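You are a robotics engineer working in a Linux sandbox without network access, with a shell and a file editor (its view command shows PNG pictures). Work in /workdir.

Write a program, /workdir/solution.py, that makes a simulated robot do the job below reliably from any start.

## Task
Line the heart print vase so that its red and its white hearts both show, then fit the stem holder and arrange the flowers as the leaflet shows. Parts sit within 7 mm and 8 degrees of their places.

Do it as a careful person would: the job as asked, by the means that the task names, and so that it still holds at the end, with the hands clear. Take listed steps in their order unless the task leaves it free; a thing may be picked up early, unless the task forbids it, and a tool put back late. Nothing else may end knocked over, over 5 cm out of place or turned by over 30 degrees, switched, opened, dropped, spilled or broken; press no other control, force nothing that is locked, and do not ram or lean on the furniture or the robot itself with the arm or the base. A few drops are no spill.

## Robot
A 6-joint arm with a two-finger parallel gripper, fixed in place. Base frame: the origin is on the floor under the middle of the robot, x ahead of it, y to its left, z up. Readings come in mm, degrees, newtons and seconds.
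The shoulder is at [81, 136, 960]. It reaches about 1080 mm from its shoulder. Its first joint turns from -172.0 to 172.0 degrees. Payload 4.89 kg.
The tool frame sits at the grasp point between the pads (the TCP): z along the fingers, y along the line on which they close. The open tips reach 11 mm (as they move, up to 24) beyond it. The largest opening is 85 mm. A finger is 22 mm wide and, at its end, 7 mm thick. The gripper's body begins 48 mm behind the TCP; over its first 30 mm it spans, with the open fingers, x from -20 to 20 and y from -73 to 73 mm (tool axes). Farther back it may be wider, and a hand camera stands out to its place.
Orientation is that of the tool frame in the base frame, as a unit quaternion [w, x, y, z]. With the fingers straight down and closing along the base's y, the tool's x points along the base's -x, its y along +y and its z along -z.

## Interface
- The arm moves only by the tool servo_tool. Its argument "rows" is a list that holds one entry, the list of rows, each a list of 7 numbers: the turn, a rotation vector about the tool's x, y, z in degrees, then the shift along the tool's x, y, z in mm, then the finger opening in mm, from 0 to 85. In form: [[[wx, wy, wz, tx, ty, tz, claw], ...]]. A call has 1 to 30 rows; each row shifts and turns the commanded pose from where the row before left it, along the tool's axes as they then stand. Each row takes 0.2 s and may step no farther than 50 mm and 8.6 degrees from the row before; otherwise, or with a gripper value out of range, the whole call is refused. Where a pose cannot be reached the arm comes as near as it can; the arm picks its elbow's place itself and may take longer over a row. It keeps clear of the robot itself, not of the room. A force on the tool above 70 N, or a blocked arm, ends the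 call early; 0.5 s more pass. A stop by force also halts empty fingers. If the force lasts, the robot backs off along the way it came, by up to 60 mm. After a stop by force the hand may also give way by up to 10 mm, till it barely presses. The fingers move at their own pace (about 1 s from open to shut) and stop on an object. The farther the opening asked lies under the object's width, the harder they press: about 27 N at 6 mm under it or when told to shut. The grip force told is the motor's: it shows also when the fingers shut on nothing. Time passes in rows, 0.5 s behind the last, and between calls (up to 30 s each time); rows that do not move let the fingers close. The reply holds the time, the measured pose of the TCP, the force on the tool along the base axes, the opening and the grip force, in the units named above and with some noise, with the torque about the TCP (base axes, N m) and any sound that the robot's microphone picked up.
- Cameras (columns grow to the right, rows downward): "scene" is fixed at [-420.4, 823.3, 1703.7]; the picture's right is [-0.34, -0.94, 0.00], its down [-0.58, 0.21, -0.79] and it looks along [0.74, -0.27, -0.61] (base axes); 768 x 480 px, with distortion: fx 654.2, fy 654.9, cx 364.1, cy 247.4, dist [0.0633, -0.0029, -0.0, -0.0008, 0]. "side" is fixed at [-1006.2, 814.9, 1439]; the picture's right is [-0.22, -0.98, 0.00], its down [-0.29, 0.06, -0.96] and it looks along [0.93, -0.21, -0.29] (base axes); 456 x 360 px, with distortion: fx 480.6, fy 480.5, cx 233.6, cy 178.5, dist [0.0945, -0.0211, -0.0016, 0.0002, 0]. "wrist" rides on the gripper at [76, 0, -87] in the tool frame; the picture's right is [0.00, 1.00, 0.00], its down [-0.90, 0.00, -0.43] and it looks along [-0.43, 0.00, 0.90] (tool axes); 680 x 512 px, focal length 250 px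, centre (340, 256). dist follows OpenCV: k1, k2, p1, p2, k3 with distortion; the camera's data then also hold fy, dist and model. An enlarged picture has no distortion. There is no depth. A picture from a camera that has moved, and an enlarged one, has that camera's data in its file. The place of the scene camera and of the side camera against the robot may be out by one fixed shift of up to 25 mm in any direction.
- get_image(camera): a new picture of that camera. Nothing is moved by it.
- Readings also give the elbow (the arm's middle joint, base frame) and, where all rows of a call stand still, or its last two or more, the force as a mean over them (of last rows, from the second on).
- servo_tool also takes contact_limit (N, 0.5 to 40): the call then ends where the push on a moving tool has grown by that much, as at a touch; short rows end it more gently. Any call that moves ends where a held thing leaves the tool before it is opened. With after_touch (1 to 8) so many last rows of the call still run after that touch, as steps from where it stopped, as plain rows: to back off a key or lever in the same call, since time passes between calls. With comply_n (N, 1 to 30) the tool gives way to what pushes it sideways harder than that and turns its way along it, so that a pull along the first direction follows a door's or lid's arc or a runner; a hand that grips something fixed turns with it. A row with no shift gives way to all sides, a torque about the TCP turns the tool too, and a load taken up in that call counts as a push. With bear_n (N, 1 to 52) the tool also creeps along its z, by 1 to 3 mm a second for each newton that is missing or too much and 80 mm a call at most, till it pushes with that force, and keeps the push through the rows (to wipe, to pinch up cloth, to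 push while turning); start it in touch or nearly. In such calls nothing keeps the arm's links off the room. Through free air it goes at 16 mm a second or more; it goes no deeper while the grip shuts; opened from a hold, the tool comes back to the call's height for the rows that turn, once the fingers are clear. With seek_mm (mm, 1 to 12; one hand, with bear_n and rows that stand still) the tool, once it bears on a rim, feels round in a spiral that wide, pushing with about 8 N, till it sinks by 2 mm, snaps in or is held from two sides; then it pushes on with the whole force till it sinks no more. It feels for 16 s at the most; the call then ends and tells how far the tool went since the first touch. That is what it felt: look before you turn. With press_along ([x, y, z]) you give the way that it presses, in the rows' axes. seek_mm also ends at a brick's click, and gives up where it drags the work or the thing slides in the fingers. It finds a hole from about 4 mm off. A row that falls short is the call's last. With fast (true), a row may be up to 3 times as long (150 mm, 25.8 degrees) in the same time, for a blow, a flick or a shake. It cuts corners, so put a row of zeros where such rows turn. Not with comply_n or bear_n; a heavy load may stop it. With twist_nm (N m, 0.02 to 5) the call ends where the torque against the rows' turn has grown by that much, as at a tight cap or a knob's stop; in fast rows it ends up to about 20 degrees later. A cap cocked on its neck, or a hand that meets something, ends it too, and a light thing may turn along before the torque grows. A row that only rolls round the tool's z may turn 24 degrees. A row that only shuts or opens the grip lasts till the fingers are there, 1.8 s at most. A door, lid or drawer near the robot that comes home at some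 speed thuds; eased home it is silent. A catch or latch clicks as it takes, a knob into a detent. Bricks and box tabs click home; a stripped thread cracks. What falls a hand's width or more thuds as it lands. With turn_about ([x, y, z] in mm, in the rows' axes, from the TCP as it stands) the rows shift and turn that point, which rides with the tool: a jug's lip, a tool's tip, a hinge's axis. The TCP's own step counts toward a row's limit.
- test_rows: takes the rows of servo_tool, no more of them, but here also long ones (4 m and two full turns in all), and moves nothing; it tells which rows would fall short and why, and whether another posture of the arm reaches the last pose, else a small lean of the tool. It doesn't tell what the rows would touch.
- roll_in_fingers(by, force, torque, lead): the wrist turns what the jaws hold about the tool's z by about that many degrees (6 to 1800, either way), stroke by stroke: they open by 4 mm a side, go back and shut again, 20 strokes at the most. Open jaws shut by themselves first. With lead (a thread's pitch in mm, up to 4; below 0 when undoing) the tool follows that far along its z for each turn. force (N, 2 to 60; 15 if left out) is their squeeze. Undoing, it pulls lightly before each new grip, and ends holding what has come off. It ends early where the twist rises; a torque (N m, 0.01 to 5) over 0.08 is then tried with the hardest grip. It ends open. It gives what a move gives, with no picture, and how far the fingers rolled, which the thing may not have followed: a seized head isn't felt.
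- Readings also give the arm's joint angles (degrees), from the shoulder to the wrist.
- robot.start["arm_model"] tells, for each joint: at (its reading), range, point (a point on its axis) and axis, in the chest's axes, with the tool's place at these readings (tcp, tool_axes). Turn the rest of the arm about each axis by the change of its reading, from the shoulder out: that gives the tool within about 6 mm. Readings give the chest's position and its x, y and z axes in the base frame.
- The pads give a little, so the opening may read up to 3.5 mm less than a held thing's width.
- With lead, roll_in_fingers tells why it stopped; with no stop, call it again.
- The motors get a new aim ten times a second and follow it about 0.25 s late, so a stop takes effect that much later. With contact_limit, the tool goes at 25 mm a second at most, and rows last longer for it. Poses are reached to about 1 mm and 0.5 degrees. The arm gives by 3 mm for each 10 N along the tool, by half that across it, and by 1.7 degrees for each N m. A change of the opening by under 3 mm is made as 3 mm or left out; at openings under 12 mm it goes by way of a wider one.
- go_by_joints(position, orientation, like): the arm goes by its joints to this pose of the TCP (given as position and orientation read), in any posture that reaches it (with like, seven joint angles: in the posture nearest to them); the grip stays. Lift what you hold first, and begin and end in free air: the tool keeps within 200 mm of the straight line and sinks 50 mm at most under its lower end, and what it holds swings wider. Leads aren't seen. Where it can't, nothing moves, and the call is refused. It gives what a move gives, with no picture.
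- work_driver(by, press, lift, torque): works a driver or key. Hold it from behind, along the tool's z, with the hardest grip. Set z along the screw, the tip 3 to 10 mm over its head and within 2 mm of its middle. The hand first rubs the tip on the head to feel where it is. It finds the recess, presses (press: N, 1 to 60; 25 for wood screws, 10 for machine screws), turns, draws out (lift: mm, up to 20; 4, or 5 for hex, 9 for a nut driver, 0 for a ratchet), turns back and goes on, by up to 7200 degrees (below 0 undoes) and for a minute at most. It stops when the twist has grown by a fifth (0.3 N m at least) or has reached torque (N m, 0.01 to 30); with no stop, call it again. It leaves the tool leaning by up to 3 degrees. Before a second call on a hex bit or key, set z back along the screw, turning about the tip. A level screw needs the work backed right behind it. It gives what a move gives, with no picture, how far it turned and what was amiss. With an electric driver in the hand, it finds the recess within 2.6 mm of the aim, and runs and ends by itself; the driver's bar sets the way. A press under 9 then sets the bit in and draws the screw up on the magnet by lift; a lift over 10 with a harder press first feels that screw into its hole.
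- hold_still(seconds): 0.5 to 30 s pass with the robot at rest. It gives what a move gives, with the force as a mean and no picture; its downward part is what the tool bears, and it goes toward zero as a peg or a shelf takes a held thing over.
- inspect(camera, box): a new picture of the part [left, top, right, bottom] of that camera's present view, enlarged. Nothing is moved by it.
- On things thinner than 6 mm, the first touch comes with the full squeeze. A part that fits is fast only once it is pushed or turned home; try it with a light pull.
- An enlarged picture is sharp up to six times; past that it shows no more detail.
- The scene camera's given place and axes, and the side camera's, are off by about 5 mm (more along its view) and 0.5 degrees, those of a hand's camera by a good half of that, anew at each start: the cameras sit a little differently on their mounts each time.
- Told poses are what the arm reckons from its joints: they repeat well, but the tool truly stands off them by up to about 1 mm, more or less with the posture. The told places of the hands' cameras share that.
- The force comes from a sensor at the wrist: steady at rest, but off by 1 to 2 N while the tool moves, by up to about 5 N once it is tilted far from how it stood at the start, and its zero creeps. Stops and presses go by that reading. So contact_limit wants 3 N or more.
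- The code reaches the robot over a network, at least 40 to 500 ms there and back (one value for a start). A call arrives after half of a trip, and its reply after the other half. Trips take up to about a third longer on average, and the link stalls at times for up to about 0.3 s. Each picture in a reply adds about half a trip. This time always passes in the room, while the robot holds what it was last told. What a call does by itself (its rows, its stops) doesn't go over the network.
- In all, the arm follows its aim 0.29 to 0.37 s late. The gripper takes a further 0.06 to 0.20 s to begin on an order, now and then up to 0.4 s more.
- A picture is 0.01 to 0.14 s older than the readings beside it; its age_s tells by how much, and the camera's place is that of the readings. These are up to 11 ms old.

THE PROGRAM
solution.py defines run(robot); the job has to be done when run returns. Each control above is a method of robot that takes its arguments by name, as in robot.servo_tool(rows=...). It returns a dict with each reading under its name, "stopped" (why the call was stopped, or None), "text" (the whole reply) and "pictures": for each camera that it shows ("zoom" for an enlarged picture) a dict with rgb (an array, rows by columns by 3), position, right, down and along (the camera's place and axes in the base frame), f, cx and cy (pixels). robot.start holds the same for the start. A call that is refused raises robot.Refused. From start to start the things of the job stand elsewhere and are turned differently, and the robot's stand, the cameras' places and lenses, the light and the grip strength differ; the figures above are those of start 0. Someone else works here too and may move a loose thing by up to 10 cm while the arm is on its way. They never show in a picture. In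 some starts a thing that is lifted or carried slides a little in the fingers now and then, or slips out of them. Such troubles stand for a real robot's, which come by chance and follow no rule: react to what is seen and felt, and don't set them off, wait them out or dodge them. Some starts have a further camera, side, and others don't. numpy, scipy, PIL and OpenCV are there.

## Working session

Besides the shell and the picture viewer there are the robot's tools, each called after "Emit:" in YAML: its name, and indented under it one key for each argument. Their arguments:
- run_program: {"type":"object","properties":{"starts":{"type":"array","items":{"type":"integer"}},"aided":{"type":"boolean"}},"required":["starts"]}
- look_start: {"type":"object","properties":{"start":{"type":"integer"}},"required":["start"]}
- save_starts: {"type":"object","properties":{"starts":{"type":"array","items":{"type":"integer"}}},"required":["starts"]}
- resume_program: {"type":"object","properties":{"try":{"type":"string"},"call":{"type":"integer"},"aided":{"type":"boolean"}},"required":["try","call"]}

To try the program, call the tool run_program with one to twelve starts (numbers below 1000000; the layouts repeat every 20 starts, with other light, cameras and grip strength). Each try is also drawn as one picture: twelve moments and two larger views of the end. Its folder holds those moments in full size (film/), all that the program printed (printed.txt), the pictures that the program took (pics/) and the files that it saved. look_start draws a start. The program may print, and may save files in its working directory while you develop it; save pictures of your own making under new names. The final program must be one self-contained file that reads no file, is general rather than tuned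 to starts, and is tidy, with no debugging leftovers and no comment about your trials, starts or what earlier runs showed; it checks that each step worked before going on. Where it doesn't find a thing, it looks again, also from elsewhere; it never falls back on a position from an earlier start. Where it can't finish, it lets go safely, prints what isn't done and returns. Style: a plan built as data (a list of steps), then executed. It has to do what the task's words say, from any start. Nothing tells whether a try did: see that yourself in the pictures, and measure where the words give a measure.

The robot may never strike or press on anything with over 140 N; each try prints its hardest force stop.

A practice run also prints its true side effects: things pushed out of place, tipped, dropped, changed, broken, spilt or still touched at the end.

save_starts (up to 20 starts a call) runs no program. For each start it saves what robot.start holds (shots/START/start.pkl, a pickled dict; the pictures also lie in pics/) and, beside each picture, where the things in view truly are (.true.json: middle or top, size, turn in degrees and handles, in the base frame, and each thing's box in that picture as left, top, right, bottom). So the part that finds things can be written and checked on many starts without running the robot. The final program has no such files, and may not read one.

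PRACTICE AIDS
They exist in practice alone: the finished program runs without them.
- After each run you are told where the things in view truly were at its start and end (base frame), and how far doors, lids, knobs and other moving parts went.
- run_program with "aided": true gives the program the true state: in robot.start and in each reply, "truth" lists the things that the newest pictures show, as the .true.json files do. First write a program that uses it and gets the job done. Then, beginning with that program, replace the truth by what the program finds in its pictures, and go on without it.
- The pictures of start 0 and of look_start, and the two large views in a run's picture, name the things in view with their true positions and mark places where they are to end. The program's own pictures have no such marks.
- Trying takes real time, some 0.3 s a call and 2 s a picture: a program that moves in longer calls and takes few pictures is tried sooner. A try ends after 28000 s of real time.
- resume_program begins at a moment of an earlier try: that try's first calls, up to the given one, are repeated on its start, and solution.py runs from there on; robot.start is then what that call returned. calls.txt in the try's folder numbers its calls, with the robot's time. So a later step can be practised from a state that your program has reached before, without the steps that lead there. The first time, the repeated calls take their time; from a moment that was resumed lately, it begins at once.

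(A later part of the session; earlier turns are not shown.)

Emit:
run_program:
  starts: [167,168,169,170,171,172,173,174,175,176,177,178]

```text
start 167: the program ran to its end; ended at 458 s after 257 calls; force stops 0; side effects: none; picture: runs/078_start167/film.png
truly, at the start (base frame, mm): heart print vase middle [528.0, 685.0, 833.0], turned 50.0 degrees; pink card liner middle [401.0, 814.0, 831.0], turned -48.0 degrees; stem holder middle [322.0, 743.0, 796.0], turned -48.0 degrees; heart pick middle [695.0, 521.0, 864.0], turned -57.0 degrees; red rose middle [652.0, 585.0, 847.0], turned -57.0 degrees; white rosebud middle [549.0, 516.0, 831.0], turned -57.0 degrees; red rose middle [734.0, 459.0, 847.0], turned -57.0 degrees; pink rosebud middle [589.0, 454.0, 830.0], turned -57.0 degrees; red rose middle [601.0, 552.0, 848.0], turned -57.0 degrees; white rosebud middle [630.0, 392.0, 830.0], turned -57.0 degrees; red rose middle [681.0, 425.0, 848.0], turned -57.0 degrees; pink rosebud middle [640.0, 488.0, 831.0], turned -57.0 degrees; red card liner middle [237.0, 834.0, 831.0], turned -48.0 degrees
truly, at the end (base frame, mm): heart print vase middle [529.0, 685.0, 833.0], turned 50.0 degrees; pink card liner middle [529.0, 685.0, 835.0], turned -61.0 degrees; stem holder middle [528.0, 685.0, 903.0], turned -38.0 degrees; heart pick middle [525.0, 685.0, 994.0], turned -38.0 degrees; red rose middle [502.0, 650.0, 960.0], turned -21.0 degrees; white rosebud middle [490.0, 679.0, 944.0], turned -67.0 degrees; red rose middle [493.0, 711.0, 960.0], turned -89.0 degrees; pink rosebud middle [523.0, 723.0, 944.0], turned -128.0 degrees; red rose middle [562.0, 657.0, 960.0], turned -4.0 degrees; white rosebud middle [566.0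, 690.0, 944.0], turned 43.0 degrees; red rose middle [556.0, 719.0, 960.0], turned -52.0 degrees; pink rosebud middle [532.0, 647.0, 944.0], turned -99.0 degrees
truly, parts that move: butterfly box flap turns from 0 (shut) to 95 (open) degrees: -0 at the start, -0 to -0 on the way, -0 at the end; easel strut turns from 0 (shut) to 45 (open) degrees: 45.2 at the start, 45.2 to 45.2 on the way, 45.2 at the end
All done.

start 168: the program ran to its end; ended at 454 s after 270 calls; force stops 0; side effects: none; picture: runs/078_start168/film.png
truly, at the start (base frame, mm): heart print vase middle [554.0, 676.0, 833.0], turned 59.0 degrees; pink card liner middle [421.0, 787.0, 831.0], turned -48.0 degrees; stem holder middle [343.0, 716.0, 796.0], turned -48.0 degrees; heart pick middle [705.0, 533.0, 864.0], turned -52.0 degrees; red rose middle [657.0, 592.0, 847.0], turned -52.0 degrees; white rosebud middle [560.0, 515.0, 831.0], turned -52.0 degrees; red rose middle [750.0, 475.0, 847.0], turned -52.0 degrees; pink rosebud middle [606.0, 456.0, 830.0], turned -52.0 degrees; red rose middle [609.0, 555.0, 848.0], turned -52.0 degrees; white rosebud middle [653.0, 398.0, 830.0], turned -52.0 degrees; red rose middle [700.0, 436.0, 848.0], turned -52.0 degrees; pink rosebud middle [654.0, 495.0, 831.0], turned -52.0 degrees
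truly, at the end (base frame, mm): heart print vase middle [554.0, 676.0, 833.0], turned 59.0 degrees; pink card liner middle [553.0, 676.0, 836.0], turned -39.0 degrees; stem holder middle [554.0, 676.0, 903.0], turned -39.0 degrees; heart pick middle [554.0, 678.0, 994.0], turned -40.0 degrees; red rose middle [519.0, 702.0, 960.0], turned -135.0 degrees; white rosebud middle [592.0, 680.0, 944.0], turned 46.0 degrees; red rose middle [528.0, 641.0, 960.0], turned 7.0 degrees; pink rosebud middle [550.0, 714.0, 944.0], turned -102.0 degrees; red rose middle [581.0, 710.0, 960.0], turned -53.0 degrees; white rosebud middle [516.0, 671.0, 944.0], turned -53.0 degrees; red rose middle [587.0, 647.0, 960.0], turned -6.0 degrees; pink rosebud middle [557.0, 637.0, 944.0], turned 20.0 degrees
truly, parts that move: butterfly box flap turns from 0 (shut) to 95 (open) degrees: -0 at the start, -0 to -0 on the way, -0 at the end; easel strut turns from 0 (shut) to 45 (open) degrees: 45.2 at the start, 45.2 to 45.2 on the way, 45.2 at the end
All done.

start 169: the program ran to its end; ended at 431 s after 268 calls; force stops 0; side effects: none; picture: runs/078_start169/film.png
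truly, at the start (base frame, mm): heart print vase middle [552.0, 660.0, 833.0], turned 51.0 degrees; pink card liner middle [388.0, 834.0, 831.0], turned -49.0 degrees; stem holder middle [308.0, 765.0, 796.0], turned -49.0 degrees; heart pick middle [697.0, 527.0, 864.0], turned -56.0 degrees; red rose middle [653.0, 590.0, 847.0], turned -56.0 degrees; white rosebud middle [551.0, 519.0, 831.0], turned -56.0 degrees; red rose middle [738.0, 466.0, 847.0], turned -56.0 degrees; pink rosebud middle [593.0, 458.0, 831.0], turned -56.0 degrees; red rose middle [603.0, 556.0, 848.0], turned -56.0 degrees; white rosebud middle [635.0, 397.0, 831.0], turned -56.0 degrees; red rose middle [685.0, 430.0, 848.0], turned -56.0 degrees; pink rosebud middle [643.0, 493.0, 831.0], turned -56.0 degrees
truly, at the end (base frame, mm): heart print vase middle [552.0, 660.0, 833.0], turned 51.0 degrees; pink card liner middle [552.0, 660.0, 835.0], turned -60.0 degrees; stem holder middle [552.0, 660.0, 903.0], turned -41.0 degrees; heart pick middle [553.0, 663.0, 994.0], turned -41.0 degrees; red rose middle [525.0, 626.0, 960.0], turned -57.0 degrees; white rosebud middle [515.0, 656.0, 944.0], turned -51.0 degrees; red rose middle [518.0, 687.0, 960.0], turned -96.0 degrees; pink rosebud middle [550.0, 698.0, 944.0], turned -126.0 degrees; red rose middle [587.0, 633.0, 960.0], turned -59.0 degrees; white rosebud middle [591.0, 663.0, 944.0], turned 49.0 degrees; red rose middle [582.0, 693.0, 960.0], turned -27.0 degrees; pink rosebud middle [554.0, 622.0, 944.0], turned -99.0 degrees
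truly, parts that move: butterfly box flap turns from 0 (shut) to 95 (open) degrees: -0 at the start, -0 to -0 on the way, -0 at the end; easel strut turns from 0 (shut) to 45 (open) degrees: 45.2 at the start, 45.2 to 45.2 on the way, 45.2 at the end
All done.

start 170: the program ran to its end; ended at 450 s after 268 calls; force stops 0; side effects: none; picture: runs/078_start170/film.png
truly, at the start (base frame, mm): heart print vase middle [481.0, 692.0, 833.0], turned 22.0 degrees; pink card liner middle [394.0, 807.0, 831.0], turned -49.0 degrees; stem holder middle [314.0, 737.0, 796.0], turned -49.0 degrees; heart pick middle [678.0, 538.0, 864.0], turned -31.0 degrees; red rose middle [612.0, 577.0, 847.0], turned -31.0 degrees; white rosebud middle [549.0, 470.0, 831.0], turned -31.0 degrees; red rose middle [740.0, 500.0, 847.0], turned -31.0 degrees; pink rosebud middle [612.0, 433.0, 831.0], turned -31.0 degrees; red rose middle [580.0, 525.0, 848.0], turned -31.0 degrees; white rosebud middle [676.0, 394.0, 831.0], turned -31.0 degrees; red rose middle [708.0, 446.0, 848.0], turned -31.0 degrees; pink rosebud middle [643.0, 484.0, 831.0], turned -31.0 degrees
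truly, at the end (base frame, mm): heart print vase middle [481.0, 691.0, 833.0], turned 22.0 degrees; pink card liner middle [482.0, 691.0, 835.0], turned -56.0 degrees; stem holder middle [482.0, 692.0, 903.0], turned -33.0 degrees; heart pick middle [483.0, 689.0, 994.0], turned -33.0 degrees; red rose middle [445.0, 715.0, 960.0], turned -59.0 degrees; white rosebud middle [519.0, 700.0, 944.0], turned 58.0 degrees; red rose middle [457.0, 656.0, 960.0], turned -51.0 degrees; pink rosebud middle [475.0, 729.0, 944.0], turned -74.0 degrees; red rose middle [506.0, 728.0, 960.0], turned -27.0 degrees; white rosebud middle [445.0, 683.0, 944.0], turned -49.0 degrees; red rose middle [517.0, 666.0, 960.0], turned 46.0 degrees; pink rosebud middle [489.0, 654.0, 944.0], turned 38.0 degrees
truly, parts that move: butterfly box flap turns from 0 (shut) to 95 (open) degrees: -0 at the start, -0 to -0 on the way, -0 at the end; easel strut turns from 0 (shut) to 45 (open) degrees: 45.2 at the start, 45.2 to 45.2 on the way, 45.2 at the end
All done.

start 171: the program ran to its end; ended at 1123 s after 853 calls; force stops 0; side effects: none; picture: runs/078_start171/film.png
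truly, at the start (base frame, mm): heart print vase middle [517.0, 645.0, 833.0], turned 43.0 degrees; pink card liner middle [401.0, 827.0, 831.0], turned -37.0 degrees; stem holder middle [337.0, 742.0, 796.0], turned -37.0 degrees; heart pick middle [675.0, 549.0, 864.0], turned -30.0 degrees; red rose middle [608.0, 587.0, 847.0], turned -30.0 degrees; white rosebud middle [548.0, 478.0, 831.0], turned -30.0 degrees; red rose middle [739.0, 513.0, 847.0], turned -30.0 degrees; pink rosebud middle [611.0, 442.0, 831.0], turned -30.0 degrees; red rose middle [577.0, 533.0, 848.0], turned -30.0 degrees; white rosebud middle [677.0, 405.0, 831.0], turned -30.0 degrees; red rose middle [707.0, 457.0, 848.0], turned -30.0 degrees; pink rosebud middle [642.0, 495.0, 831.0], turned -30.0 degrees
truly, at the end (base frame, mm): heart print vase middle [515.0, 646.0, 833.0], turned 44.0 degrees; pink card liner middle [517.0, 646.0, 835.0], turned -34.0 degrees; stem holder middle [335.0, 742.0, 796.0], turned -37.0 degrees; heart pick middle [675.0, 549.0, 864.0], turned -30.0 degrees; red rose middle [608.0, 587.0, 847.0], turned -30.0 degrees; white rosebud middle [548.0, 478.0, 831.0], turned -30.0 degrees; red rose middle [739.0, 513.0, 847.0], turned -30.0 degrees; pink rosebud middle [611.0, 442.0, 831.0], turned -30.0 degrees; red rose middle [577.0, 533.0, 848.0], turned -30.0 degrees; white rosebud middle [677.0, 405.0, 831.0], turned -30.0 degrees; red rose middle [707.0, 457.0, 848.0], turned -30.0 degrees; pink rosebud middle [642.0, 495.0, 831.0], turned -30.0 degrees; red card liner middle [237.0, 816.0, 831.0], turned -37.0 degrees; liner board middle [319.0, 821.0, 764.0], turned -37.0 degrees; white card liner middle [302.0, 902.0, 831.0], turned -37.0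 degrees; teaspoon middle [605.0, 951.0, 767.0], turned 47.0 degrees
Trying to fit the stem holder: the holder does not go home.
Trying to fit the stem holder: the holder does not go home.
Trying to fit the stem holder: the stem holder does not go in.
Trying to fit the stem holder: the stem holder does not go in.
Trying to fit the stem holder: the stem holder does not go in.
Trying to fit the stem holder: the stem holder does not go in.
Not done: fit the stem holder; put the heart pick in the middle hole; square the heart with the holes; put a white rosebud in the hole at 45 degrees; put a white rosebud in the hole at 225 degrees; put a pink rosebud in the hole at 135 degrees; put a pink rosebud in the hole at 315 degrees; put a red rose in the hole at 90 degrees; put a red rose in the hole at 0 degrees; put a red rose in the hole at 180 degrees; put a red rose in the hole at 270 degrees; take the hand clear

start 172: the program ran to its end; ended at 423 s after 250 calls; force stops 0; side effects: none; picture: runs/078_start172/film.png
truly, at the start (base frame, mm): heart print vase middle [499.0, 663.0, 833.0], turned 21.0 degrees; pink card liner middle [433.0, 815.0, 831.0], turned -36.0 degrees; stem holder middle [371.0, 729.0, 796.0], turned -36.0 degrees; heart pick middle [700.0, 546.0, 864.0], turned -37.0 degrees; red rose middle [638.0, 592.0, 847.0], turned -37.0 degrees; white rosebud middle [565.0, 492.0, 831.0], turned -37.0 degrees; red rose middle [759.0, 501.0, 847.0], turned -37.0 degrees; pink rosebud middle [623.0, 447.0, 830.0], turned -37.0 degrees; red rose middle [601.0, 543.0, 848.0], turned -37.0 degrees; white rosebud middle [683.0, 403.0, 831.0], turned -37.0 degrees; red rose middle [720.0, 451.0, 848.0], turned -37.0 degrees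; pink rosebud middle [660.0, 496.0, 831.0], turned -37.0 degrees
truly, at the end (base frame, mm): heart print vase middle [499.0, 663.0, 833.0], turned 21.0 degrees; pink card liner middle [500.0, 662.0, 835.0], turned -36.0 degrees; stem holder middle [500.0, 663.0, 903.0], turned -36.0 degrees; heart pick middle [502.0, 663.0, 994.0], turned -36.0 degrees; red rose middle [464.0, 688.0, 960.0], turned -93.0 degrees; white rosebud middle [537.0, 670.0, 944.0], turned 53.0 degrees; red rose middle [474.0, 627.0, 960.0], turned 32.0 degrees; pink rosebud middle [494.0, 701.0, 944.0], turned -94.0 degrees; red rose middle [525.0, 698.0, 960.0], turned -6.0 degrees; white rosebud middle [462.0, 656.0, 944.0], turned -49.0 degrees; red rose middle [534.0, 636.0, 960.0], turned 26.0 degrees; pink rosebud middle [505.0, 625.0, 944.0], turned 32.0 degrees
truly, parts that move: butterfly box flap turns from 0 (shut) to 95 (open) degrees: -0 at the start, -0 to -0 on the way, -0 at the end; easel strut turns from 0 (shut) to 45 (open) degrees: 45.2 at the start, 45.2 to 45.2 on the way, 45.2 at the end
All done.

start 173: the program ran to its end; ended at 400 s after 258 calls; force stops 0; side effects: none; picture: runs/078_start173/film.png
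truly, at the start (base frame, mm): heart print vase middle [494.0, 669.0, 833.0], turned 51.0 degrees; pink card liner middle [360.0, 860.0, 831.0], turned -43.0 degrees; stem holder middle [287.0, 783.0, 796.0], turned -43.0 degrees; heart pick middle [695.0, 543.0, 864.0], turned -48.0 degrees; red rose middle [643.0, 599.0, 847.0], turned -48.0 degrees; white rosebud middle [551.0, 515.0, 831.0], turned -48.0 degrees; red rose middle [743.0, 487.0, 847.0], turned -48.0 degrees; pink rosebud middle [601.0, 461.0, 831.0], turned -48.0 degrees; red rose middle [597.0, 558.0, 848.0], turned -48.0 degrees; white rosebud middle [651.0, 405.0, 831.0], turned -48.0 degrees; red rose middle [696.0, 445.0, 848.0], turned -48.0 degrees; pink rosebud middle [646.0, 501.0, 831.0], turned -48.0 degrees
truly, at the end (base frame, mm): heart print vase middle [494.0, 669.0, 833.0], turned 51.0 degrees; pink card liner middle [494.0, 667.0, 835.0], turned -38.0 degrees; stem holder middle [494.0, 668.0, 903.0], turned -36.0 degrees; heart pick middle [494.0, 671.0, 994.0], turned -36.0 degrees; red rose middle [458.0, 692.0, 960.0], turned -115.0 degrees; white rosebud middle [532.0, 673.0, 944.0], turned 50.0 degrees; red rose middle [469.0, 632.0, 960.0], turned 35.0 degrees; pink rosebud middle [487.0, 706.0, 944.0], turned -127.0 degrees; red rose middle [521.0, 703.0, 960.0], turned -55.0 degrees; white rosebud middle [457.0, 660.0, 944.0], turned -60.0 degrees; red rose middle [530.0, 642.0, 960.0], turned 10.0 degrees; pink rosebud middle [500.0, 630.0, 944.0], turned 23.0 degrees
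truly, parts that move: butterfly box flap turns from 0 (shut) to 95 (open) degrees: -0 at the start, -0 to -0 on the way, -0 at the end
All done.

start 174: the program ran to its end; ended at 401 s after 262 calls; force stops 0; side effects: none; picture: runs/078_start174/film.png
truly, at the start (base frame, mm): heart print vase middle [498.0, 699.0, 833.0], turned 32.0 degrees; pink card liner middle [396.0, 812.0, 831.0], turned -45.0 degrees; stem holder middle [322.0, 736.0, 796.0], turned -45.0 degrees; heart pick middle [709.0, 535.0, 864.0], turned -50.0 degrees; red rose middle [659.0, 594.0, 847.0], turned -50.0 degrees; white rosebud middle [564.0, 514.0, 831.0], turned -51.0 degrees; red rose middle [755.0, 478.0, 847.0], turned -50.0 degrees; pink rosebud middle [611.0, 457.0, 831.0], turned -50.0 degrees; red rose middle [612.0, 555.0, 848.0], turned -51.0 degrees; white rosebud middle [659.0, 400.0, 831.0], turned -50.0 degrees; red rose middle [706.0, 438.0, 848.0], turned -51.0 degrees; pink rosebud middle [658.0, 496.0, 831.0], turned -51.0 degrees
truly, at the end (base frame, mm): heart print vase middle [498.0, 699.0, 833.0], turned 32.0 degrees; pink card liner middle [498.0, 699.0, 836.0], turned -38.0 degrees; stem holder middle [499.0, 699.0, 903.0], turned -34.0 degrees; heart pick middle [496.0, 699.0, 994.0], turned -34.0 degrees; red rose middle [462.0, 722.0, 960.0], turned -85.0 degrees; white rosebud middle [536.0, 705.0, 944.0], turned 46.0 degrees; red rose middle [475.0, 662.0, 960.0], turned 14.0 degrees; pink rosebud middle [491.0, 736.0, 944.0], turned -117.0 degrees; red rose middle [524.0, 735.0, 960.0], turned -56.0 degrees; white rosebud middle [461.0, 691.0, 944.0], turned -62.0 degrees; red rose middle [535.0, 675.0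, 960.0], turned 7.0 degrees; pink rosebud middle [505.0, 661.0, 944.0], turned 24.0 degrees
truly, parts that move: butterfly box flap turns from 0 (shut) to 95 (open) degrees: -0 at the start, -0 to -0 on the way, -0 at the end; easel strut turns from 0 (shut) to 45 (open) degrees: 45.2 at the start, 45.2 to 45.2 on the way, 45.2 at the end
All done.

start 175: the program ran to its end; ended at 533 s after 291 calls; force stops 0; side effects: none; picture: runs/078_start175/film.png
truly, at the start (base frame, mm): heart print vase middle [528.0, 676.0, 833.0], turned 13.0 degrees; pink card liner middle [404.0, 817.0, 831.0], turned -41.0 degrees; stem holder middle [335.0, 737.0, 796.0], turned -41.0 degrees; heart pick middle [683.0, 544.0, 864.0], turned -44.0 degrees; red rose middle [628.0, 596.0, 847.0], turned -44.0 degrees; white rosebud middle [543.0, 506.0, 831.0], turned -44.0 degrees; red rose middle [736.0, 492.0, 847.0], turned -44.0 degrees; pink rosebud middle [596.0, 455.0, 831.0], turned -44.0 degrees; red rose middle [585.0, 552.0, 848.0], turned -44.0 degrees; white rosebud middle [650.0, 403.0, 831.0], turned -44.0 degrees; red rose middle [692.0, 446.0, 848.0], turned -44.0 degrees; pink rosebud middle [638.0, 499.0, 831.0], turned -44.0 degrees; red card liner middle [240.0, 816.0, 831.0], turned -41.0 degrees
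truly, at the end (base frame, mm): heart print vase middle [528.0, 676.0, 833.0], turned 13.0 degrees; pink card liner middle [528.0, 676.0, 835.0], turned -39.0 degrees; stem holder middle [529.0, 677.0, 903.0], turned -39.0 degrees; heart pick middle [528.0, 679.0, 994.0], turned -39.0 degrees; red rose middle [494.0, 702.0, 960.0], turned -123.0 degrees; white rosebud middle [567.0, 679.0, 944.0], turned 53.0 degrees; red rose middle [502.0, 642.0, 960.0], turned 23.0 degrees; pink rosebud middle [524.0, 714.0, 944.0], turned -87.0 degrees; red rose middle [555.0, 712.0, 960.0], turned -52.0 degrees; white rosebud middle [491.0, 673.0, 944.0], turned -49.0 degrees; red rose middle [562.0, 649.0, 960.0], turned -2.0 degrees; pink rosebud middle [534.0, 639.0, 944.0], turned 31.0 degrees
truly, parts that move: butterfly box flap turns from 0 (shut) to 95 (open) degrees: -0 at the start, -0 to -0 on the way, -0 at the end
All done.

start 176: the program ran to its end; ended at 417 s after 244 calls; force stops 0; side effects: none; picture: runs/078_start176/film.png
truly, at the start (base frame, mm): heart print vase middle [503.0, 707.0, 833.0], turned 46.0 degrees; pink card liner middle [414.0, 843.0, 831.0], turned -39.0 degrees; stem holder middle [347.0, 761.0, 796.0], turned -39.0 degrees; heart pick middle [689.0, 533.0, 864.0], turned -41.0 degrees; red rose middle [631.0, 583.0, 847.0], turned -41.0 degrees; white rosebud middle [550.0, 489.0, 831.0], turned -41.0 degrees; red rose middle [744.0, 484.0, 847.0], turned -41.0 degrees; pink rosebud middle [605.0, 441.0, 831.0], turned -41.0 degrees; red rose middle [591.0, 538.0, 848.0], turned -41.0 degrees; white rosebud middle [662.0, 391.0, 831.0], turned -41.0 degrees; red rose middle [702.0, 436.0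, 848.0], turned -41.0 degrees; pink rosebud middle [646.0, 486.0, 831.0], turned -41.0 degrees
truly, at the end (base frame, mm): heart print vase middle [503.0, 707.0, 833.0], turned 46.0 degrees; pink card liner middle [504.0, 707.0, 835.0], turned -36.0 degrees; stem holder middle [504.0, 707.0, 903.0], turned -36.0 degrees; heart pick middle [505.0, 704.0, 994.0], turned -36.0 degrees; red rose middle [467.0, 731.0, 960.0], turned -77.0 degrees; white rosebud middle [541.0, 712.0, 944.0], turned 47.0 degrees; red rose middle [477.0, 672.0, 960.0], turned -82.0 degrees; pink rosebud middle [497.0, 744.0, 944.0], turned -83.0 degrees; red rose middle [531.0, 741.0, 960.0], turned -27.0 degrees; white rosebud middle [466.0, 702.0, 944.0], turned -47.0 degrees; red rose middle [538.0, 680.0, 960.0], turned 19.0 degrees; pink rosebud middle [510.0, 669.0, 944.0], turned 24.0 degrees
truly, parts that move: butterfly box flap turns from 0 (shut) to 95 (open) degrees: -0 at the start, -0 to -0 on the way, -0 at the end; easel strut turns from 0 (shut) to 45 (open) degrees: 45.2 at the start, 45.2 to 45.2 on the way, 45.2 at the end
All done.

start 177: the program ran to its end; ended at 447 s after 251 calls; force stops 0; side effects: none; picture: runs/078_start177/film.png
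truly, at the start (base frame, mm): heart print vase middle [479.0, 688.0, 833.0], turned 24.0 degrees; pink card liner middle [377.0, 841.0, 831.0], turned -58.0 degrees; stem holder middle [287.0, 785.0, 796.0], turned -58.0 degrees; heart pick middle [699.0, 544.0, 864.0], turned -50.0 degrees; red rose middle [649.0, 602.0, 847.0], turned -50.0 degrees; white rosebud middle [555.0, 522.0, 831.0], turned -50.0 degrees; red rose middle [746.0, 487.0, 847.0], turned -50.0 degrees; pink rosebud middle [603.0, 465.0, 830.0], turned -50.0 degrees; red rose middle [602.0, 564.0, 848.0], turned -50.0 degrees; white rosebud middle [651.0, 408.0, 830.0], turned -50.0 degrees; red rose middle [697.0, 447.0, 848.0], turned -50.0 degrees; pink rosebud middle [649.0, 505.0, 831.0], turned -50.0 degrees
truly, at the end (base frame, mm): heart print vase middle [479.0, 688.0, 833.0], turned 23.0 degrees; pink card liner middle [478.0, 688.0, 836.0], turned -57.0 degrees; stem holder middle [479.0, 688.0, 903.0], turned -35.0 degrees; heart pick middle [479.0, 687.0, 994.0], turned -35.0 degrees; red rose middle [442.0, 712.0, 960.0], turned -79.0 degrees; white rosebud middle [517.0, 693.0, 944.0], turned 53.0 degrees; red rose middle [454.0, 652.0, 960.0], turned -80.0 degrees; pink rosebud middle [471.0, 725.0, 944.0], turned -117.0 degrees; red rose middle [504.0, 724.0, 960.0], turned -55.0 degrees; white rosebud middle [441.0, 680.0, 944.0], turned -47.0 degrees; red rose middle [514.0, 661.0, 960.0], turned 9.0 degrees; pink rosebud middle [485.0, 650.0, 944.0], turned 27.0 degrees
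truly, parts that move: butterfly box flap turns from 0 (shut) to 95 (open) degrees: -0 at the start, -0 to -0 on the way, -0 at the end
All done.

start 178: the program ran to its end; ended at 423 s after 258 calls; force stops 0; side effects: none; picture: runs/078_start178/film.png
truly, at the start (base frame, mm): heart print vase middle [520.0, 639.0, 833.0], turned 44.0 degrees; pink card liner middle [402.0, 822.0, 831.0], turned -41.0 degrees; stem holder middle [333.0, 742.0, 796.0], turned -41.0 degrees; heart pick middle [693.0, 559.0, 864.0], turned -45.0 degrees; red rose middle [638.0, 611.0, 847.0], turned -45.0 degrees; white rosebud middle [552.0, 522.0, 831.0], turned -45.0 degrees; red rose middle [745.0, 506.0, 847.0], turned -44.0 degrees; pink rosebud middle [604.0, 471.0, 831.0], turned -45.0 degrees; red rose middle [595.0, 568.0, 848.0], turned -45.0 degrees; white rosebud middle [658.0, 419.0, 831.0], turned -45.0 degrees; red rose middle [700.0, 461.0, 848.0], turned -45.0 degrees; pink rosebud middle [647.0, 514.0, 831.0], turned -45.0 degrees; red card liner middle [238.0, 822.0, 831.0], turned -41.0 degrees
truly, at the end (base frame, mm): heart print vase middle [520.0, 639.0, 833.0], turned 44.0 degrees; pink card liner middle [520.0, 639.0, 835.0], turned -39.0 degrees; stem holder middle [519.0, 639.0, 903.0], turned -39.0 degrees; heart pick middle [517.0, 638.0, 994.0], turned -39.0 degrees; red rose middle [484.0, 665.0, 960.0], turned -144.0 degrees; white rosebud middle [557.0, 643.0, 944.0], turned 42.0 degrees; red rose middle [491.0, 605.0, 960.0], turned -82.0 degrees; pink rosebud middle [516.0, 677.0, 944.0], turned -107.0 degrees; red rose middle [547.0, 672.0, 960.0], turned -108.0 degrees; white rosebud middle [482.0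, 634.0, 944.0], turned -54.0 degrees; red rose middle [553.0, 610.0, 960.0], turned 7.0 degrees; pink rosebud middle [522.0, 600.0, 944.0], turned 19.0 degrees
truly, parts that move: butterfly box flap turns from 0 (shut) to 95 (open) degrees: -0 at the start, -0 to -0 on the way, -0 at the end
All done.
```

```bash
cd /workdir && ls && ls src dev | head -80 && wc -l src/* solution.py && diff solution.py dev/solution_078.py.txt && echo same && cat build.sh
```

```text
build.sh
dev
pics
resume.sh
runs
shots
solution.py
src
start0
v
dev:
dbg.py
e1.py
e2.py
e3.py
e4.py
e5.py
ed.py
fake.py
keep161
kin.py
ld.py
lib0.py
mont.py
ok.py
plan_test.py
probe.py
res.py
solution_044.py.txt
solution_050.py.txt
solution_053.py.txt
solution_057.py.txt
solution_078.py.txt
src_020
src_032
src_036
src_039
src_040
src_042
src_044
src_050
src_053
src_057
src_075
src_077
study.py
summ.py
t1.py
t10.py
t11.py
t12.py
t13.py
t14.py
t15.py
t16.py
t17.py
t18.py
t19.py
t2.py
t20.py
t21.py
t22.py
t23.py
t24.py
t25.py
t26.py
t27.py
t28.py
t29.py
t3.py
t30.py
t31.py
t32.py
t33.py
t34.py
t35.py
t36.py
t37.py
t38.py
t39.py
t4.py
t40.py
t41.py
t42.py
t43.py
t44.py
t46.py
t48.py
t49.py
t5.py
   111 src/a_base.py
   187 src/b_view.py
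   132 src/c_parts.py
   240 src/d_stems.py
   272 src/e_arm.py
   917 src/f_job.py
  1863 solution.py
  3722 total
same
#!/bin/bash
# build.sh [dev]: joins the sources into solution.py
cd /workdir
python3 - "$@" <<'P'
import glob,sys
s='\n\n\n'.join(open(f).read().strip('\n') for f in sorted(glob.glob('src/*.py')))+'\n'
for extra in sys.argv[1:]: s+=open(f'dev/{extra}.py').read()
compile(s,'solution.py','exec'); open('solution.py','w').write(s); print(len(s.splitlines()),'lines')
P
```

```bash
cd /workdir && cat src/f_job.py | sed -n 1,520p
```

```text
# ---------------------------------------------------------------- the job

@dataclass(eq=False)
class Part:
    """The vase, the liner or the holder: how to find it, and where it was last seen."""
    name: str
    edges: object
    guesses: object
    shape: np.ndarray
    heights: list       # that its origin has on whatever it may stand on, the likeliest first
    pose: tuple = None


@dataclass(eq=False)
class Stem:
    kind: Kind
    pose: tuple
    source: int         # the number of its hole in the block
    state: str = "waiting"  # or "taken", "lost", "lying", "planted"
    neck: float = 0.0   # the neck's shift that the camera shows at a fresh grip
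    misses: int = 0


@dataclass
class Hole:
    mouth: np.ndarray
    axis: np.ndarray
    depth: float

    @classmethod
    def of(cls, holder, angle):
        """The hole at an angle from the heart's long axis; None for the middle one."""
        if angle is None:
            return cls(placed(holder, KNOB_HEIGHT * UP), holder[1][:, 2], MIDDLE_DEPTH)
        lean = np.radians(HOLE_LEAN)
        return cls(placed(holder, HOLE_RING * heading(angle)),
                   holder[1] @ (np.sin(lean) * heading(angle) + np.cos(lean) * UP), HOLE_DEPTH)

    def stem_pose(self, across, height=None):
        """A stem's pose with its tip so far above the mouth, or else fully home."""
        height = -self.depth if height is None else height
        return self.mouth + height * self.axis, frame(self.axis, across)

    def rest_pose(self, across):
        """The pose of a stem that is home and leans outwards as far as the hole lets it."""
        axis = unit(self.axis + 0.11 * self.axis * [1, 1, 0])
        return self.mouth - self.depth * axis, frame(axis, across)


def grasp_pose(stem, kind, azimuth, lean):
    axes = leaning(azimuth, lean, stem[1][:, 2])
    return placed(stem, (kind.length - kind.hold) * UP) - GRIP_DEPTH * axes[:, 2], axes


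def is_on_vase(holder):
    return abs(holder[0][2] - SEAT) < 12


def top_of(pose, radius, drop=0.0):
    """The height of the top of a circle that lies `drop` below a part's origin."""
    return placed(pose, circle(radius, -drop))[:, 2].max()


def around(centre, radius):
    return centre + radius * np.vstack([LEVEL, -LEVEL])


def sweep(poses, by, count=4):
    """All positions and axes that the poses pass while they shift by a vector."""
    shares = np.linspace(0, 1, count)[:, None]
    return (np.concatenate([position + shares * by for position, _ in poses]),
            np.repeat([axes for _, axes in poses], count, 0))


class Job:
    def __init__(self, robot):
        self.arm = Arm(robot)
        # A picture that shows nothing of what is sought can make the sums on it fail, too.
        self.faults = Trouble, robot.Refused, ValueError, LookupError, cv2.error
        grounds = TABLE + BOARD_HEIGHT, TABLE
        seats = SEAT, SEAT + SHOULDER_THICK
        self.vase = Part("vase", vase_edges, vase_guesses, tube_balls(VASE_RADIUS, VASE_HEIGHT),
                         [TABLE + VASE_HEIGHT])
        self.liner = Part("pink liner", liner_edges, partial(rim_guesses, radius=LINER_RADIUS),
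                          tube_balls(LINER_RADIUS, LINER_HEIGHT),
                          [z + LINER_HEIGHT for z in grounds])
        self.holder = Part("stem holder", holder_edges, holder_guesses, holder_balls(),
                           [*(z + HOLDER_DEPTH for z in grounds), *seats])
        self.spare_liners, self.stems, self.block = [], [], None
        self.held, self.in_hand = None, None
        self.sure = False   # whether the held stem's pose in the hand has just been confirmed
        self.jams = 0       # how often the holder had to be drawn out again
        self.allowance = 2.2    # how far short of home the holder may stop

    def those(self, state):
        return [stem for stem in self.stems if stem.state == state]

    # ---- moving about

    def obstacles(self, without=None):
        things = [t for t in (self.vase, self.liner, self.holder, *self.stems)
                  if t.pose is not None and t not in (without, self.held)]
        return np.vstack([NO_BALLS, *(balls_at(t.pose, self.shape(t)) for t in things),
                          *(balls_at(pose, self.liner.shape) for pose in self.spare_liners)])

    @staticmethod
    def shape(thing):
        return stem_balls(thing.kind) if isinstance(thing, Stem) else thing.shape

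    def held_pose(self):
        return compose(self.arm.pose, self.in_hand)

    def grip_point(self):
        return placed(self.arm.pose, GRIP_DEPTH * UP)

    def tool_for(self, pose):
        """The tool's pose that gives the held thing this pose."""
        return compose(pose, invert(self.in_hand))

    def hold(self, thing, pose):
        """Notes that the fingers hold a thing, and where it is."""
        self.held, self.in_hand = thing, compose(invert(self.arm.pose), pose)

    def load(self):
        return balls_at(self.in_hand, self.shape(self.held)) if self.held else NO_BALLS

    def travel(self, goal, opening=None):
        """Goes to a pose by a clear way; empty fingers take the given opening."""
        opening = None if self.held else opening
        if opening is not None and abs(opening - self.arm.opening) > 1:
            if room(*sweep([self.arm.pose], 0, 1), opening, self.obstacles())[0] > 5:
                self.arm.opening = opening
        self.arm.move(*self.arm.route(goal, self.obstacles(), self.load()))
        if opening is not None and abs(opening - self.arm.gap) > 2:
            self.arm.grip(opening)

    def view(self, target, radius, side=0.0, tilt=20.0, distance=270.0):
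        """Goes where the camera has a target in sight, as near to the wish as can be, and looks."""
        back, aside = (70, 0.6) if self.held else (0, 0)
        for more, less, farther in itertools.product((0, 10, 20, 30), (1, 0.5, 0), (0, 60)):
            pose = self.arm.viewpoint(target, bearing(target) + side * less, tilt + more,
                                      distance + back + farther, aside)
            if (self.arm.spare_reach(*pose) > 12
                    and room(*sweep([pose], 0, 1), 85, self.obstacles(), self.load())[0] > 20):
                self.travel(pose, 85)
                return self.arm.look(around(target, radius))
        raise NoWay("there is no place to look from")

    def overview(self, attempt=0):
        """Wide pictures from high above the table; each attempt looks from other places."""
        aside, out = ((0, 660), (-12, 620), (12, 580))[attempt % 3]
        views, middle = [], TABLE_BEARING + aside
        for azimuth in middle + np.array([-18, 0, 18]):
            self.travel((out * heading(azimuth) + (TABLE + 400) * UP, leaning(azimuth, 15)), 85)
            views.append(self.arm.look(around(800 * heading(azimuth) + (TABLE + 60) * UP, 290)))
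        return Grid(830 * heading(middle), 450, 2.0), views

    # ---- finding things

    def is_pink(self, views, pose):
        points = placed(pose, np.vstack([circle(18, z, 8) for z in (-20, -50, -80)]))
        shares = [likeness(v.sample(v.project(points)), "pink")[v.inside(v.project(points))]
                  for v in views]
        return np.append(np.concatenate(shares), 0).mean() > 0.5

    def looks_right(self, part, views, pose):
        if part is self.vase:
            return max(heart_print(v, pose[0][None])[0] for v in views) > 0.07
        return part is not self.liner or self.is_pink(views, pose)

    def spot(self, part, grid, views, heights):
        """Takes the likeliest place of a part in wide pictures as its own, if there is one."""
        guesses = [next((guess for guess in part.guesses(grid, views, z, count=8)
                         if self.looks_right(part, views, guess)), None) for z in heights]
        guesses = [guess for guess in guesses if guess is not None]
        if len(guesses) > 1:
            slack = (3, 3, 0.5, 0.1, 0.1, 3)
            guesses.sort(key=lambda guess: -fit(views, part.edges, guess, slack)[1])
        if guesses:
            self.place(part, self.like_before(part, guesses[0]))

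    def liners(self, grid, views):
        """The liners that stand on the board."""
        return [pose for pose in self.liner.guesses(grid, views, self.liner.heights[0], count=8)
                if fit(views, liner_edges, pose, (4, 4, 4, 0.1, 0.1, 0.1))[1] > 0.55]

    def like_before(self, part, pose):
        """The holder's holes repeat every 45 degrees; this keeps each hole's name."""
        if part is self.holder and part.pose is not None:
            steps = np.round(turn_of(part.pose[1] @ pose[1].T)[2] / 45)
            return pose[0], pose[1] @ turn(45 * steps * UP)
        return pose

    def place(self, part, pose):
        """Notes where a part is; a holder on the vase shows where all of the arrangement is."""
        if part is self.holder and is_on_vase(pose):
            for stem in self.those("planted"):
                stem.pose = compose(pose, compose(invert(part.pose), stem.pose))
            gone = (pose[0] - self.vase.pose[0]) * [1, 1, 0]
            if np.linalg.norm(gone) > 4:
                for thing in (self.vase, self.liner):
                    thing.pose = shifted(thing.pose, gone)
        part.pose = pose

    def refit(self, part, view, heights=None):
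        """Measures a part in a close picture, and tells whether it was there."""
        slack = (3, 3, 0.5, 0.1, 0.1, 3 if part is self.holder else 0.01)
        grid, views, fits = Grid(part.pose[0], 80 if part is self.vase else 45, 0.8), [view], []
        for z in heights or part.heights[:1]:
            start = np.append(part.pose[0][:2], z), part.pose[1]
            for guess in [start] + part.guesses(grid, views, z, count=1):
                guess = self.like_before(part, guess)
                pose, quality = fit(views, part.edges, guess, slack, (2, 1.2, 0.8))
                fits.append((pose, quality - 0.05 * (z != part.heights[0])))
        pose, quality = max(fits, key=lambda found: found[1])
        if part is self.holder:
            if quality < 0.75:      # it may not be level
                tilted = [fit(views, part.edges, start, np.full(6, 3), (4, 3, 2, 1.2, 0.8))
                          for start in (part.pose, pose)]
                cocked, better = max(tilted, key=lambda found: found[1])
                if better > quality + 0.15:
                    pose, quality = cocked, better
            quality += 0.05 * (dark_holes(view, pose) - 7)
        if quality < 0.45 or not self.looks_right(part, views, pose):
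            return False
        part.heights.sort(key=lambda height: abs(height - pose[0][2]))
        self.place(part, pose)
        return True

    def find(self, part):
        """Measures a part from close by, and searches for it if it isn't where it was."""
        below, radius = (0, 70) if part is self.holder else (30, 110)
        known = [(thing, thing.pose) for thing in (self.vase, self.liner, self.holder, *self.stems)]
        for attempt in range(4):
            if attempt:
                self.spot(part, *self.overview(attempt - 1), part.heights)
            with contextlib.suppress(NoWay):
                if self.refit(part, self.view(part.pose[0] - below * UP, radius), part.heights):
                    return
            for thing, pose in known:       # a false lead is forgotten
                thing.pose = pose
        raise Trouble(f"the {part.name} was not found")

    def find_stems(self):
        """Measures the block of stems from two sides, and searches for it if need be."""
        known = {stem.source: stem.kind for stem in self.those("waiting")}
        yaws = bearing(self.block[1][:, 0]) + np.array(sorted(range(-45, 46), key=abs))
        guess = self.block
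        for attempt in range(4):
            if attempt:
                guess = find_block(*self.overview(attempt - 1), known, yaws)[0]
            middle = guess[0] + 110 * UP
            views = [self.view(middle, 190, side, 30, 330) for side in (-12, 33)]
            pose, kinds, scores = find_block(Grid(middle, 240, 1.5), views, known, yaws)
            if min(scores.values()) > 0.1 and np.mean(list(scores.values())) > 0.35:
                self.place_stems(pose, kinds)
                return
        raise Trouble("the stems were not found in their block")

    def stands(self, kind, pose, sunk):
        """Looks from four sides whether a stem stands at a pose, so deep in a hole."""
        middle = placed(pose, (sunk + kind.length) / 2 * UP)
        views = [self.view(middle, 110, side, tilt, 280)
                 for side, tilt in ((-35, 30), (0, 20), (35, 30), (0, 45))]
        if kind is HEART:
            return np.median([fit_heart(view, pose, (0, -4, 4))[1] for view in views]) > 0.7
        return presence(views, pose, kind, sunk) > 0.4

    def find_lost(self, stem, hole):
        """Searches for a stem that has left the fingers: in its new or old hole, or lying flat."""
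        middle = np.append(stem.pose[0][:2], TABLE + 60)
        stem.pose = hole.rest_pose(self.holder.pose[1][:, 0])   # the arm keeps clear of this place
        for state, pose, sunk in (("planted", stem.pose, hole.depth),
                                  ("waiting", self.in_block(stem), BLOCK_HEIGHT - BLOCK_FLOOR)):
            if self.stands(stem.kind, pose, sunk):
                stem.state, stem.pose = state, pose
                return
        grid = Grid(middle, 330, 2.0)
        views = [self.view(middle, 230, side, tilt, 380)
                 for side, tilt in ((-35, 15), (0, 0), (35, 15), (0, 35))]
        for attempt in range(3):
            if attempt:
                grid, views = self.overview(attempt - 1)
            poses = [find_lying(grid, views, stem.kind, z) for z in (TABLE, TABLE + BLOCK_HEIGHT)]
            if np.linalg.norm(placed(poses[1], stem.kind.length / 2 * UP) - self.block[0]) > 200:
                poses.pop()     # it can't lie that high beside the block
            scores = [presence(views, pose, stem.kind, 0) for pose in poses]
            if max(scores) > 0.58:
                stem.state, stem.pose = "lying", poses[np.argmax(scores)]
                return
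        raise Trouble(f"the {stem.kind.name} that fell was not found")

    def in_block(self, stem):
        return placed(self.block, BLOCK_HOLES[stem.source]), self.block[1]

    def place_stems(self, block, kinds):
        self.block = block
        if not self.stems:
            self.stems = [Stem(kind, None, hole) for hole, kind in kinds.items()]
        for stem in self.those("waiting"):
            stem.pose = self.in_block(stem)

    def survey(self):
        """Finds the kit, and the camera's mounting error from four views of the holder."""
        for attempt in range(4):
            grid, views = self.overview(attempt)
            for part in (self.vase, self.liner, self.holder):
                self.spot(part, grid, views, part.heights[:1])
            if any(part.pose is None for part in (self.vase, self.liner, self.holder)):
                continue
            self.stems = []
            self.place_stems(*find_block(grid, views)[:2])
            self.spare_liners = [pose for pose in self.liners(grid, views)
                                 if not self.is_pink(views, pose)]
            close = [self.view(self.holder.pose[0], 70, *place)
                     for place in ((-50, 15, 290), (0, 5, 260), (45, 20, 300), (-15, 38, 270))]
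            mount, pose, error = calibrate(close, self.holder.pose)
            if error < 0.3:
                self.arm.mount, self.holder.pose = mount, pose
                self.name_holes()
                return
        raise Trouble("the kit was not found")

    def name_holes(self):
        """Lets the holder's y axis point along the board, away from the robot."""
        position, axes = self.holder.pose
        away = bearing(self.liner.pose[0] - position)
        steps = np.round(wrap(away - bearing(axes[:, 1])) / 45)
        self.holder.pose = position, axes @ turn(45 * steps * UP)

    # ---- liner and holder

    def pick(self, part, below, opening, squeeze, width):
        """Grips a part from above, with the finger tips so far below its origin."""
        def grasp(azimuth):
            axes = leaning(azimuth, 25)
            return part.pose[0] - below * UP - finger_reach(width) * axes[:, 2], axes

        def worth(azimuth):
            way = sweep([grasp(azimuth)], 50 * UP)
            return (min(room(*way, opening, obstacles).min(), self.arm.spare_reach(*way).min(), 25)
                    - 0.05 * abs(azimuth - out + 10))

        def check(allowed):
            before = part.pose[0]
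            view = self.arm.look(placed(part.pose, part.shape[:, :3] * 1.3))
            if not self.refit(part, view) or np.linalg.norm(part.pose[0] - before) > allowed:
                raise Trouble(f"the {part.name} is not where it was")

        out, obstacles = bearing(part.pose[0]), self.obstacles(without=part)
        azimuth = max(out + np.arange(-60, 61, 10), key=worth)
        self.travel(shifted(grasp(azimuth), 45 * UP), opening)
        check(15)
        self.arm.settle(shifted(grasp(azimuth), 45 * UP))
        if self.arm.feel(-45 * UP, 4, 5):
            raise Trouble("something is in the fingers' way")
        check(3.5)
        self.arm.settle(grasp(azimuth))
        self.arm.grip(squeeze)
        if abs(self.arm.gap - width) > 2.5:
            raise Trouble(f"the {part.name} is not between the fingers")
        if part is self.liner:
            part.pose = part.pose[0], frame(UP, self.arm.pose[1][:, 0])
        self.hold(part, part.pose)

    def see_held_part(self, beside=np.zeros((0, 3))):
        """Measures how the liner or the holder sits in the fingers, and gives the picture."""
        part, pose = self.held, self.held_pose()
        view = self.arm.look(np.vstack([placed(pose, part.shape[:, :3] * 1.35), beside]))
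        edges, plain, slack = part.edges, view, np.ones(6)
        if part is self.liner:
            pose = pose[0], frame(pose[1][:, 2], self.arm.pose[1][:, 0])
            edges, plain = partial(liner_edges, width=self.arm.gap), view.only("pink")
            slack[5] = 0.02
        fits = [fit([view], edges, pose, slack, (1.3, 0.9, 0.7))]
        for slide, swing in itertools.product((0, 7, -7, 13), (0, -5, 5, -11, 11)):
            start = pose[0] - slide * UP, turn(swing * self.arm.pose[1][:, 1]) @ pose[1]
            start = fit([plain], edges, start, 4.5 * slack, (8, 6, 4, 2.5, 1.5))[0]
            fits.append(fit([view], edges, start, slack, (1.3, 0.9, 0.7)))
            best, quality = max(fits, key=lambda found: found[1])
            if quality > (0.7 if slide else 0.8):
                break
        if quality < 0.55:
            raise Trouble(f"the {part.name} is not seen in the fingers")
        self.hold(part, best)
        return view

    def let_go(self, opening, away):
        self.held.pose = self.held_pose()
        self.held = None
        self.arm.grip(opening)
        self.arm.shift(away, step=15)

    def over_vase(self, height, axes):
        """Brings the held part so high over the vase's rim, and measures both in one picture."""
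        for _ in range(3):
            rim = self.vase.pose[0]
            self.travel(self.tool_for((rim + height * UP, axes)))
            try:
                view = self.see_held_part(rim + circle(VASE_RADIUS + 12))
            except Trouble:
                self.put_back()     # to be gripped afresh
                raise
            rim, clearness = lip_centre(view, rim)
            if clearness > 0.17:
                self.vase.pose = rim, LEVEL
                return rim
            self.find(self.vase)
        raise Trouble("the vase is not seen under the hand")

    def push(self, depth, force):
        """Pushes the held part down and eases off again; gives its pose under the push."""
        goal = self.arm.pose[0][2] - depth
        stopped = self.arm.feel(-depth * UP, force, 2)
        self.see_held_part()
        pose, lag = self.held_pose(), self.arm.pose[0][2] - goal
        if lag > 1.5 and not stopped:
            self.arm.shift(lag * UP)
        return pose

    def probe(self, tries, pose, drop, sink, play, force):
        """Tries to lower a round foot, `drop` below the held part's origin, into an opening.

        At `pose` the foot is level with the opening, and in its middle as far as can be
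        seen. It is set down at one spot after another, the likeliest first. Each try
        yields by how much the foot's high side has sunk less than `sink`.
        """
        def hits(offset):
            return np.exp(-(np.linalg.norm((spots - offset)[..., :2], axis=-1) / play) ** 4)

        opening = placed(pose, -drop * UP)
        spots = Grid(np.zeros(2), 6, 0.3).points.reshape(-1, 3)
        chance, spot = (4 + (spots ** 2).sum(1)) ** -3, np.zeros(3)
        for count in range(tries):
            before, foot = self.in_hand, placed(self.in_hand, -drop * UP)
            self.arm.settle(self.tool_for(shifted(pose, spot + 5 * UP)), foot)
            seen = self.push(sink + 7, force * (1 + count / 20))
            slid = np.linalg.norm(placed(self.in_hand, -drop * UP) - foot) > play + 0.7
            swung = angle_between(self.in_hand[1][:, 2], before[1][:, 2]) > 2
            if self.held is self.holder and not (slid or swung):
                self.in_hand = before   # its firm grip is steadier than the pictures
            yield top_of(seen, LINER_RADIUS, drop) - opening[2] + sink
            offset, lean = placed(self.held_pose(), -drop * UP) - opening, seen[1][:, 2]
            self.arm.shift(max(5 - offset[2], 1) * UP)
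            if self.held is self.holder and angle_between(lean, UP) > 1.2:
                # Its high side rests on the edge.
                chance *= 0.15 + ramp((spots - offset) @ heading(bearing(lean)), 0, play)
            if not slid:
                chance *= 1 - 0.8 * hits(offset)
            spot = spots[np.argmax(hits(spots[:, None]) @ chance)]

    def nest(self, pose, drop, sink, play, force):
        """Probes till the held part's foot is well in an opening; half way down it may catch."""
        for count, short in enumerate(self.probe(30, pose, drop, sink, play, force)):
            if short < sink * (0.3 + count / 200):
                return
        self.arm.shift(45 * UP, step=10)
        raise Trouble(f"the {self.held.name} does not go in")

    def is_lined(self):
        """Looks whether the liner stands in the vase, and measures it if so."""
        self.find(self.vase)
        seat = np.append(self.vase.pose[0][:2], TABLE + VASE_FLOOR + LINER_HEIGHT), LEVEL
        view = self.arm.look(around(seat[0] - 40 * UP, 90))
        pose, quality = fit([view.only("pink")], liner_outline, seat, (2, 2, 0.5, 0.3, 0.3, 0.01))
        if quality > 0.53:
            self.liner.pose = pose
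        return quality > 0.53

    def is_seated(self):
        """Looks whether the holder sits on the vase, as far down all round as it will go."""
        self.find(self.holder)
        pose = self.holder.pose
        return is_on_vase(pose) and top_of(pose, FLANGE_RADIUS) < SEAT + self.allowance + 0.8

    def line_vase(self):
        if not self.held:
            if self.is_lined():
                return
            self.find(self.liner)
            self.pick(self.liner, 14, 85, 69, 71)
            self.arm.shift(50 * UP, step=10)
        # The holder fits the liner best when both have been turned alike.
        yaw = bearing(self.vase.pose[0]) + 180
        alike = self.best_turn() @ self.holder.pose[1].T @ self.liner.pose[1][:, 0]
        axes = turn((yaw + wrap(bearing(alike) - yaw, LINER_FACET)) * UP)
        rim = self.over_vase(LINER_HEIGHT + 25, axes)
        near_side = 0.7 * axes[:, 0]    # a touch swings the liner's foot away from the robot
        self.nest((rim + near_side + LINER_HEIGHT * UP, axes), LINER_HEIGHT, 14, 1.4, 3)
        tips = placed(self.arm.pose, finger_reach(self.arm.gap) * UP)
        self.arm.feel((rim[2] + 7 - tips[2]) * UP, 4, 5)
        self.let_go(85, 50 * UP)
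        if not self.is_lined():
            raise Trouble("the liner is not seen in the vase")

    def fit_holder(self):
        if not self.held:
            if self.is_seated():
                return
            self.pick(self.holder, 12 - KNOB_HEIGHT, 45, 14, 2 * KNOB_RADIUS)
            if is_on_vase(self.holder.pose):
                self.press_home(self.vase.pose[0], frame(UP, self.holder.pose[1][:, 0]))
                return
            self.arm.shift(50 * UP, step=10)
        off_centre = (self.liner.pose[0] - self.vase.pose[0]) * [1, 1, 0]
        axes = turn((0, 4, -4, 9, -9)[self.jams % 5] * UP) @ self.best_turn()
        rim = self.over_vase(FLANGE_THICK + 55, axes)
        liner_top = rim + off_centre / 2 + (VASE_FLOOR + LINER_HEIGHT - VASE_HEIGHT) * UP
        self.nest((liner_top + HOLDER_DEPTH * UP, axes), HOLDER_DEPTH, 11, 1.5, 4)
        self.press_home(rim, axes)

    def press_home(self, rim, axes):
        """Eases the held holder's shoulder into the vase's mouth, presses it down and lets go."""
        mouth = rim + (FLANGE_THICK + SHOULDER_THICK) * UP, axes
        for short in self.probe(8 + 3 * self.jams, mouth, FLANGE_THICK, SHOULDER_THICK, 0.8, 13):
            if short < self.allowance:
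                break
            self.allowance += 0.08 * (6.2 - self.allowance)     # a tight liner may hold it up
        else:
            self.draw_out(mouth)
```

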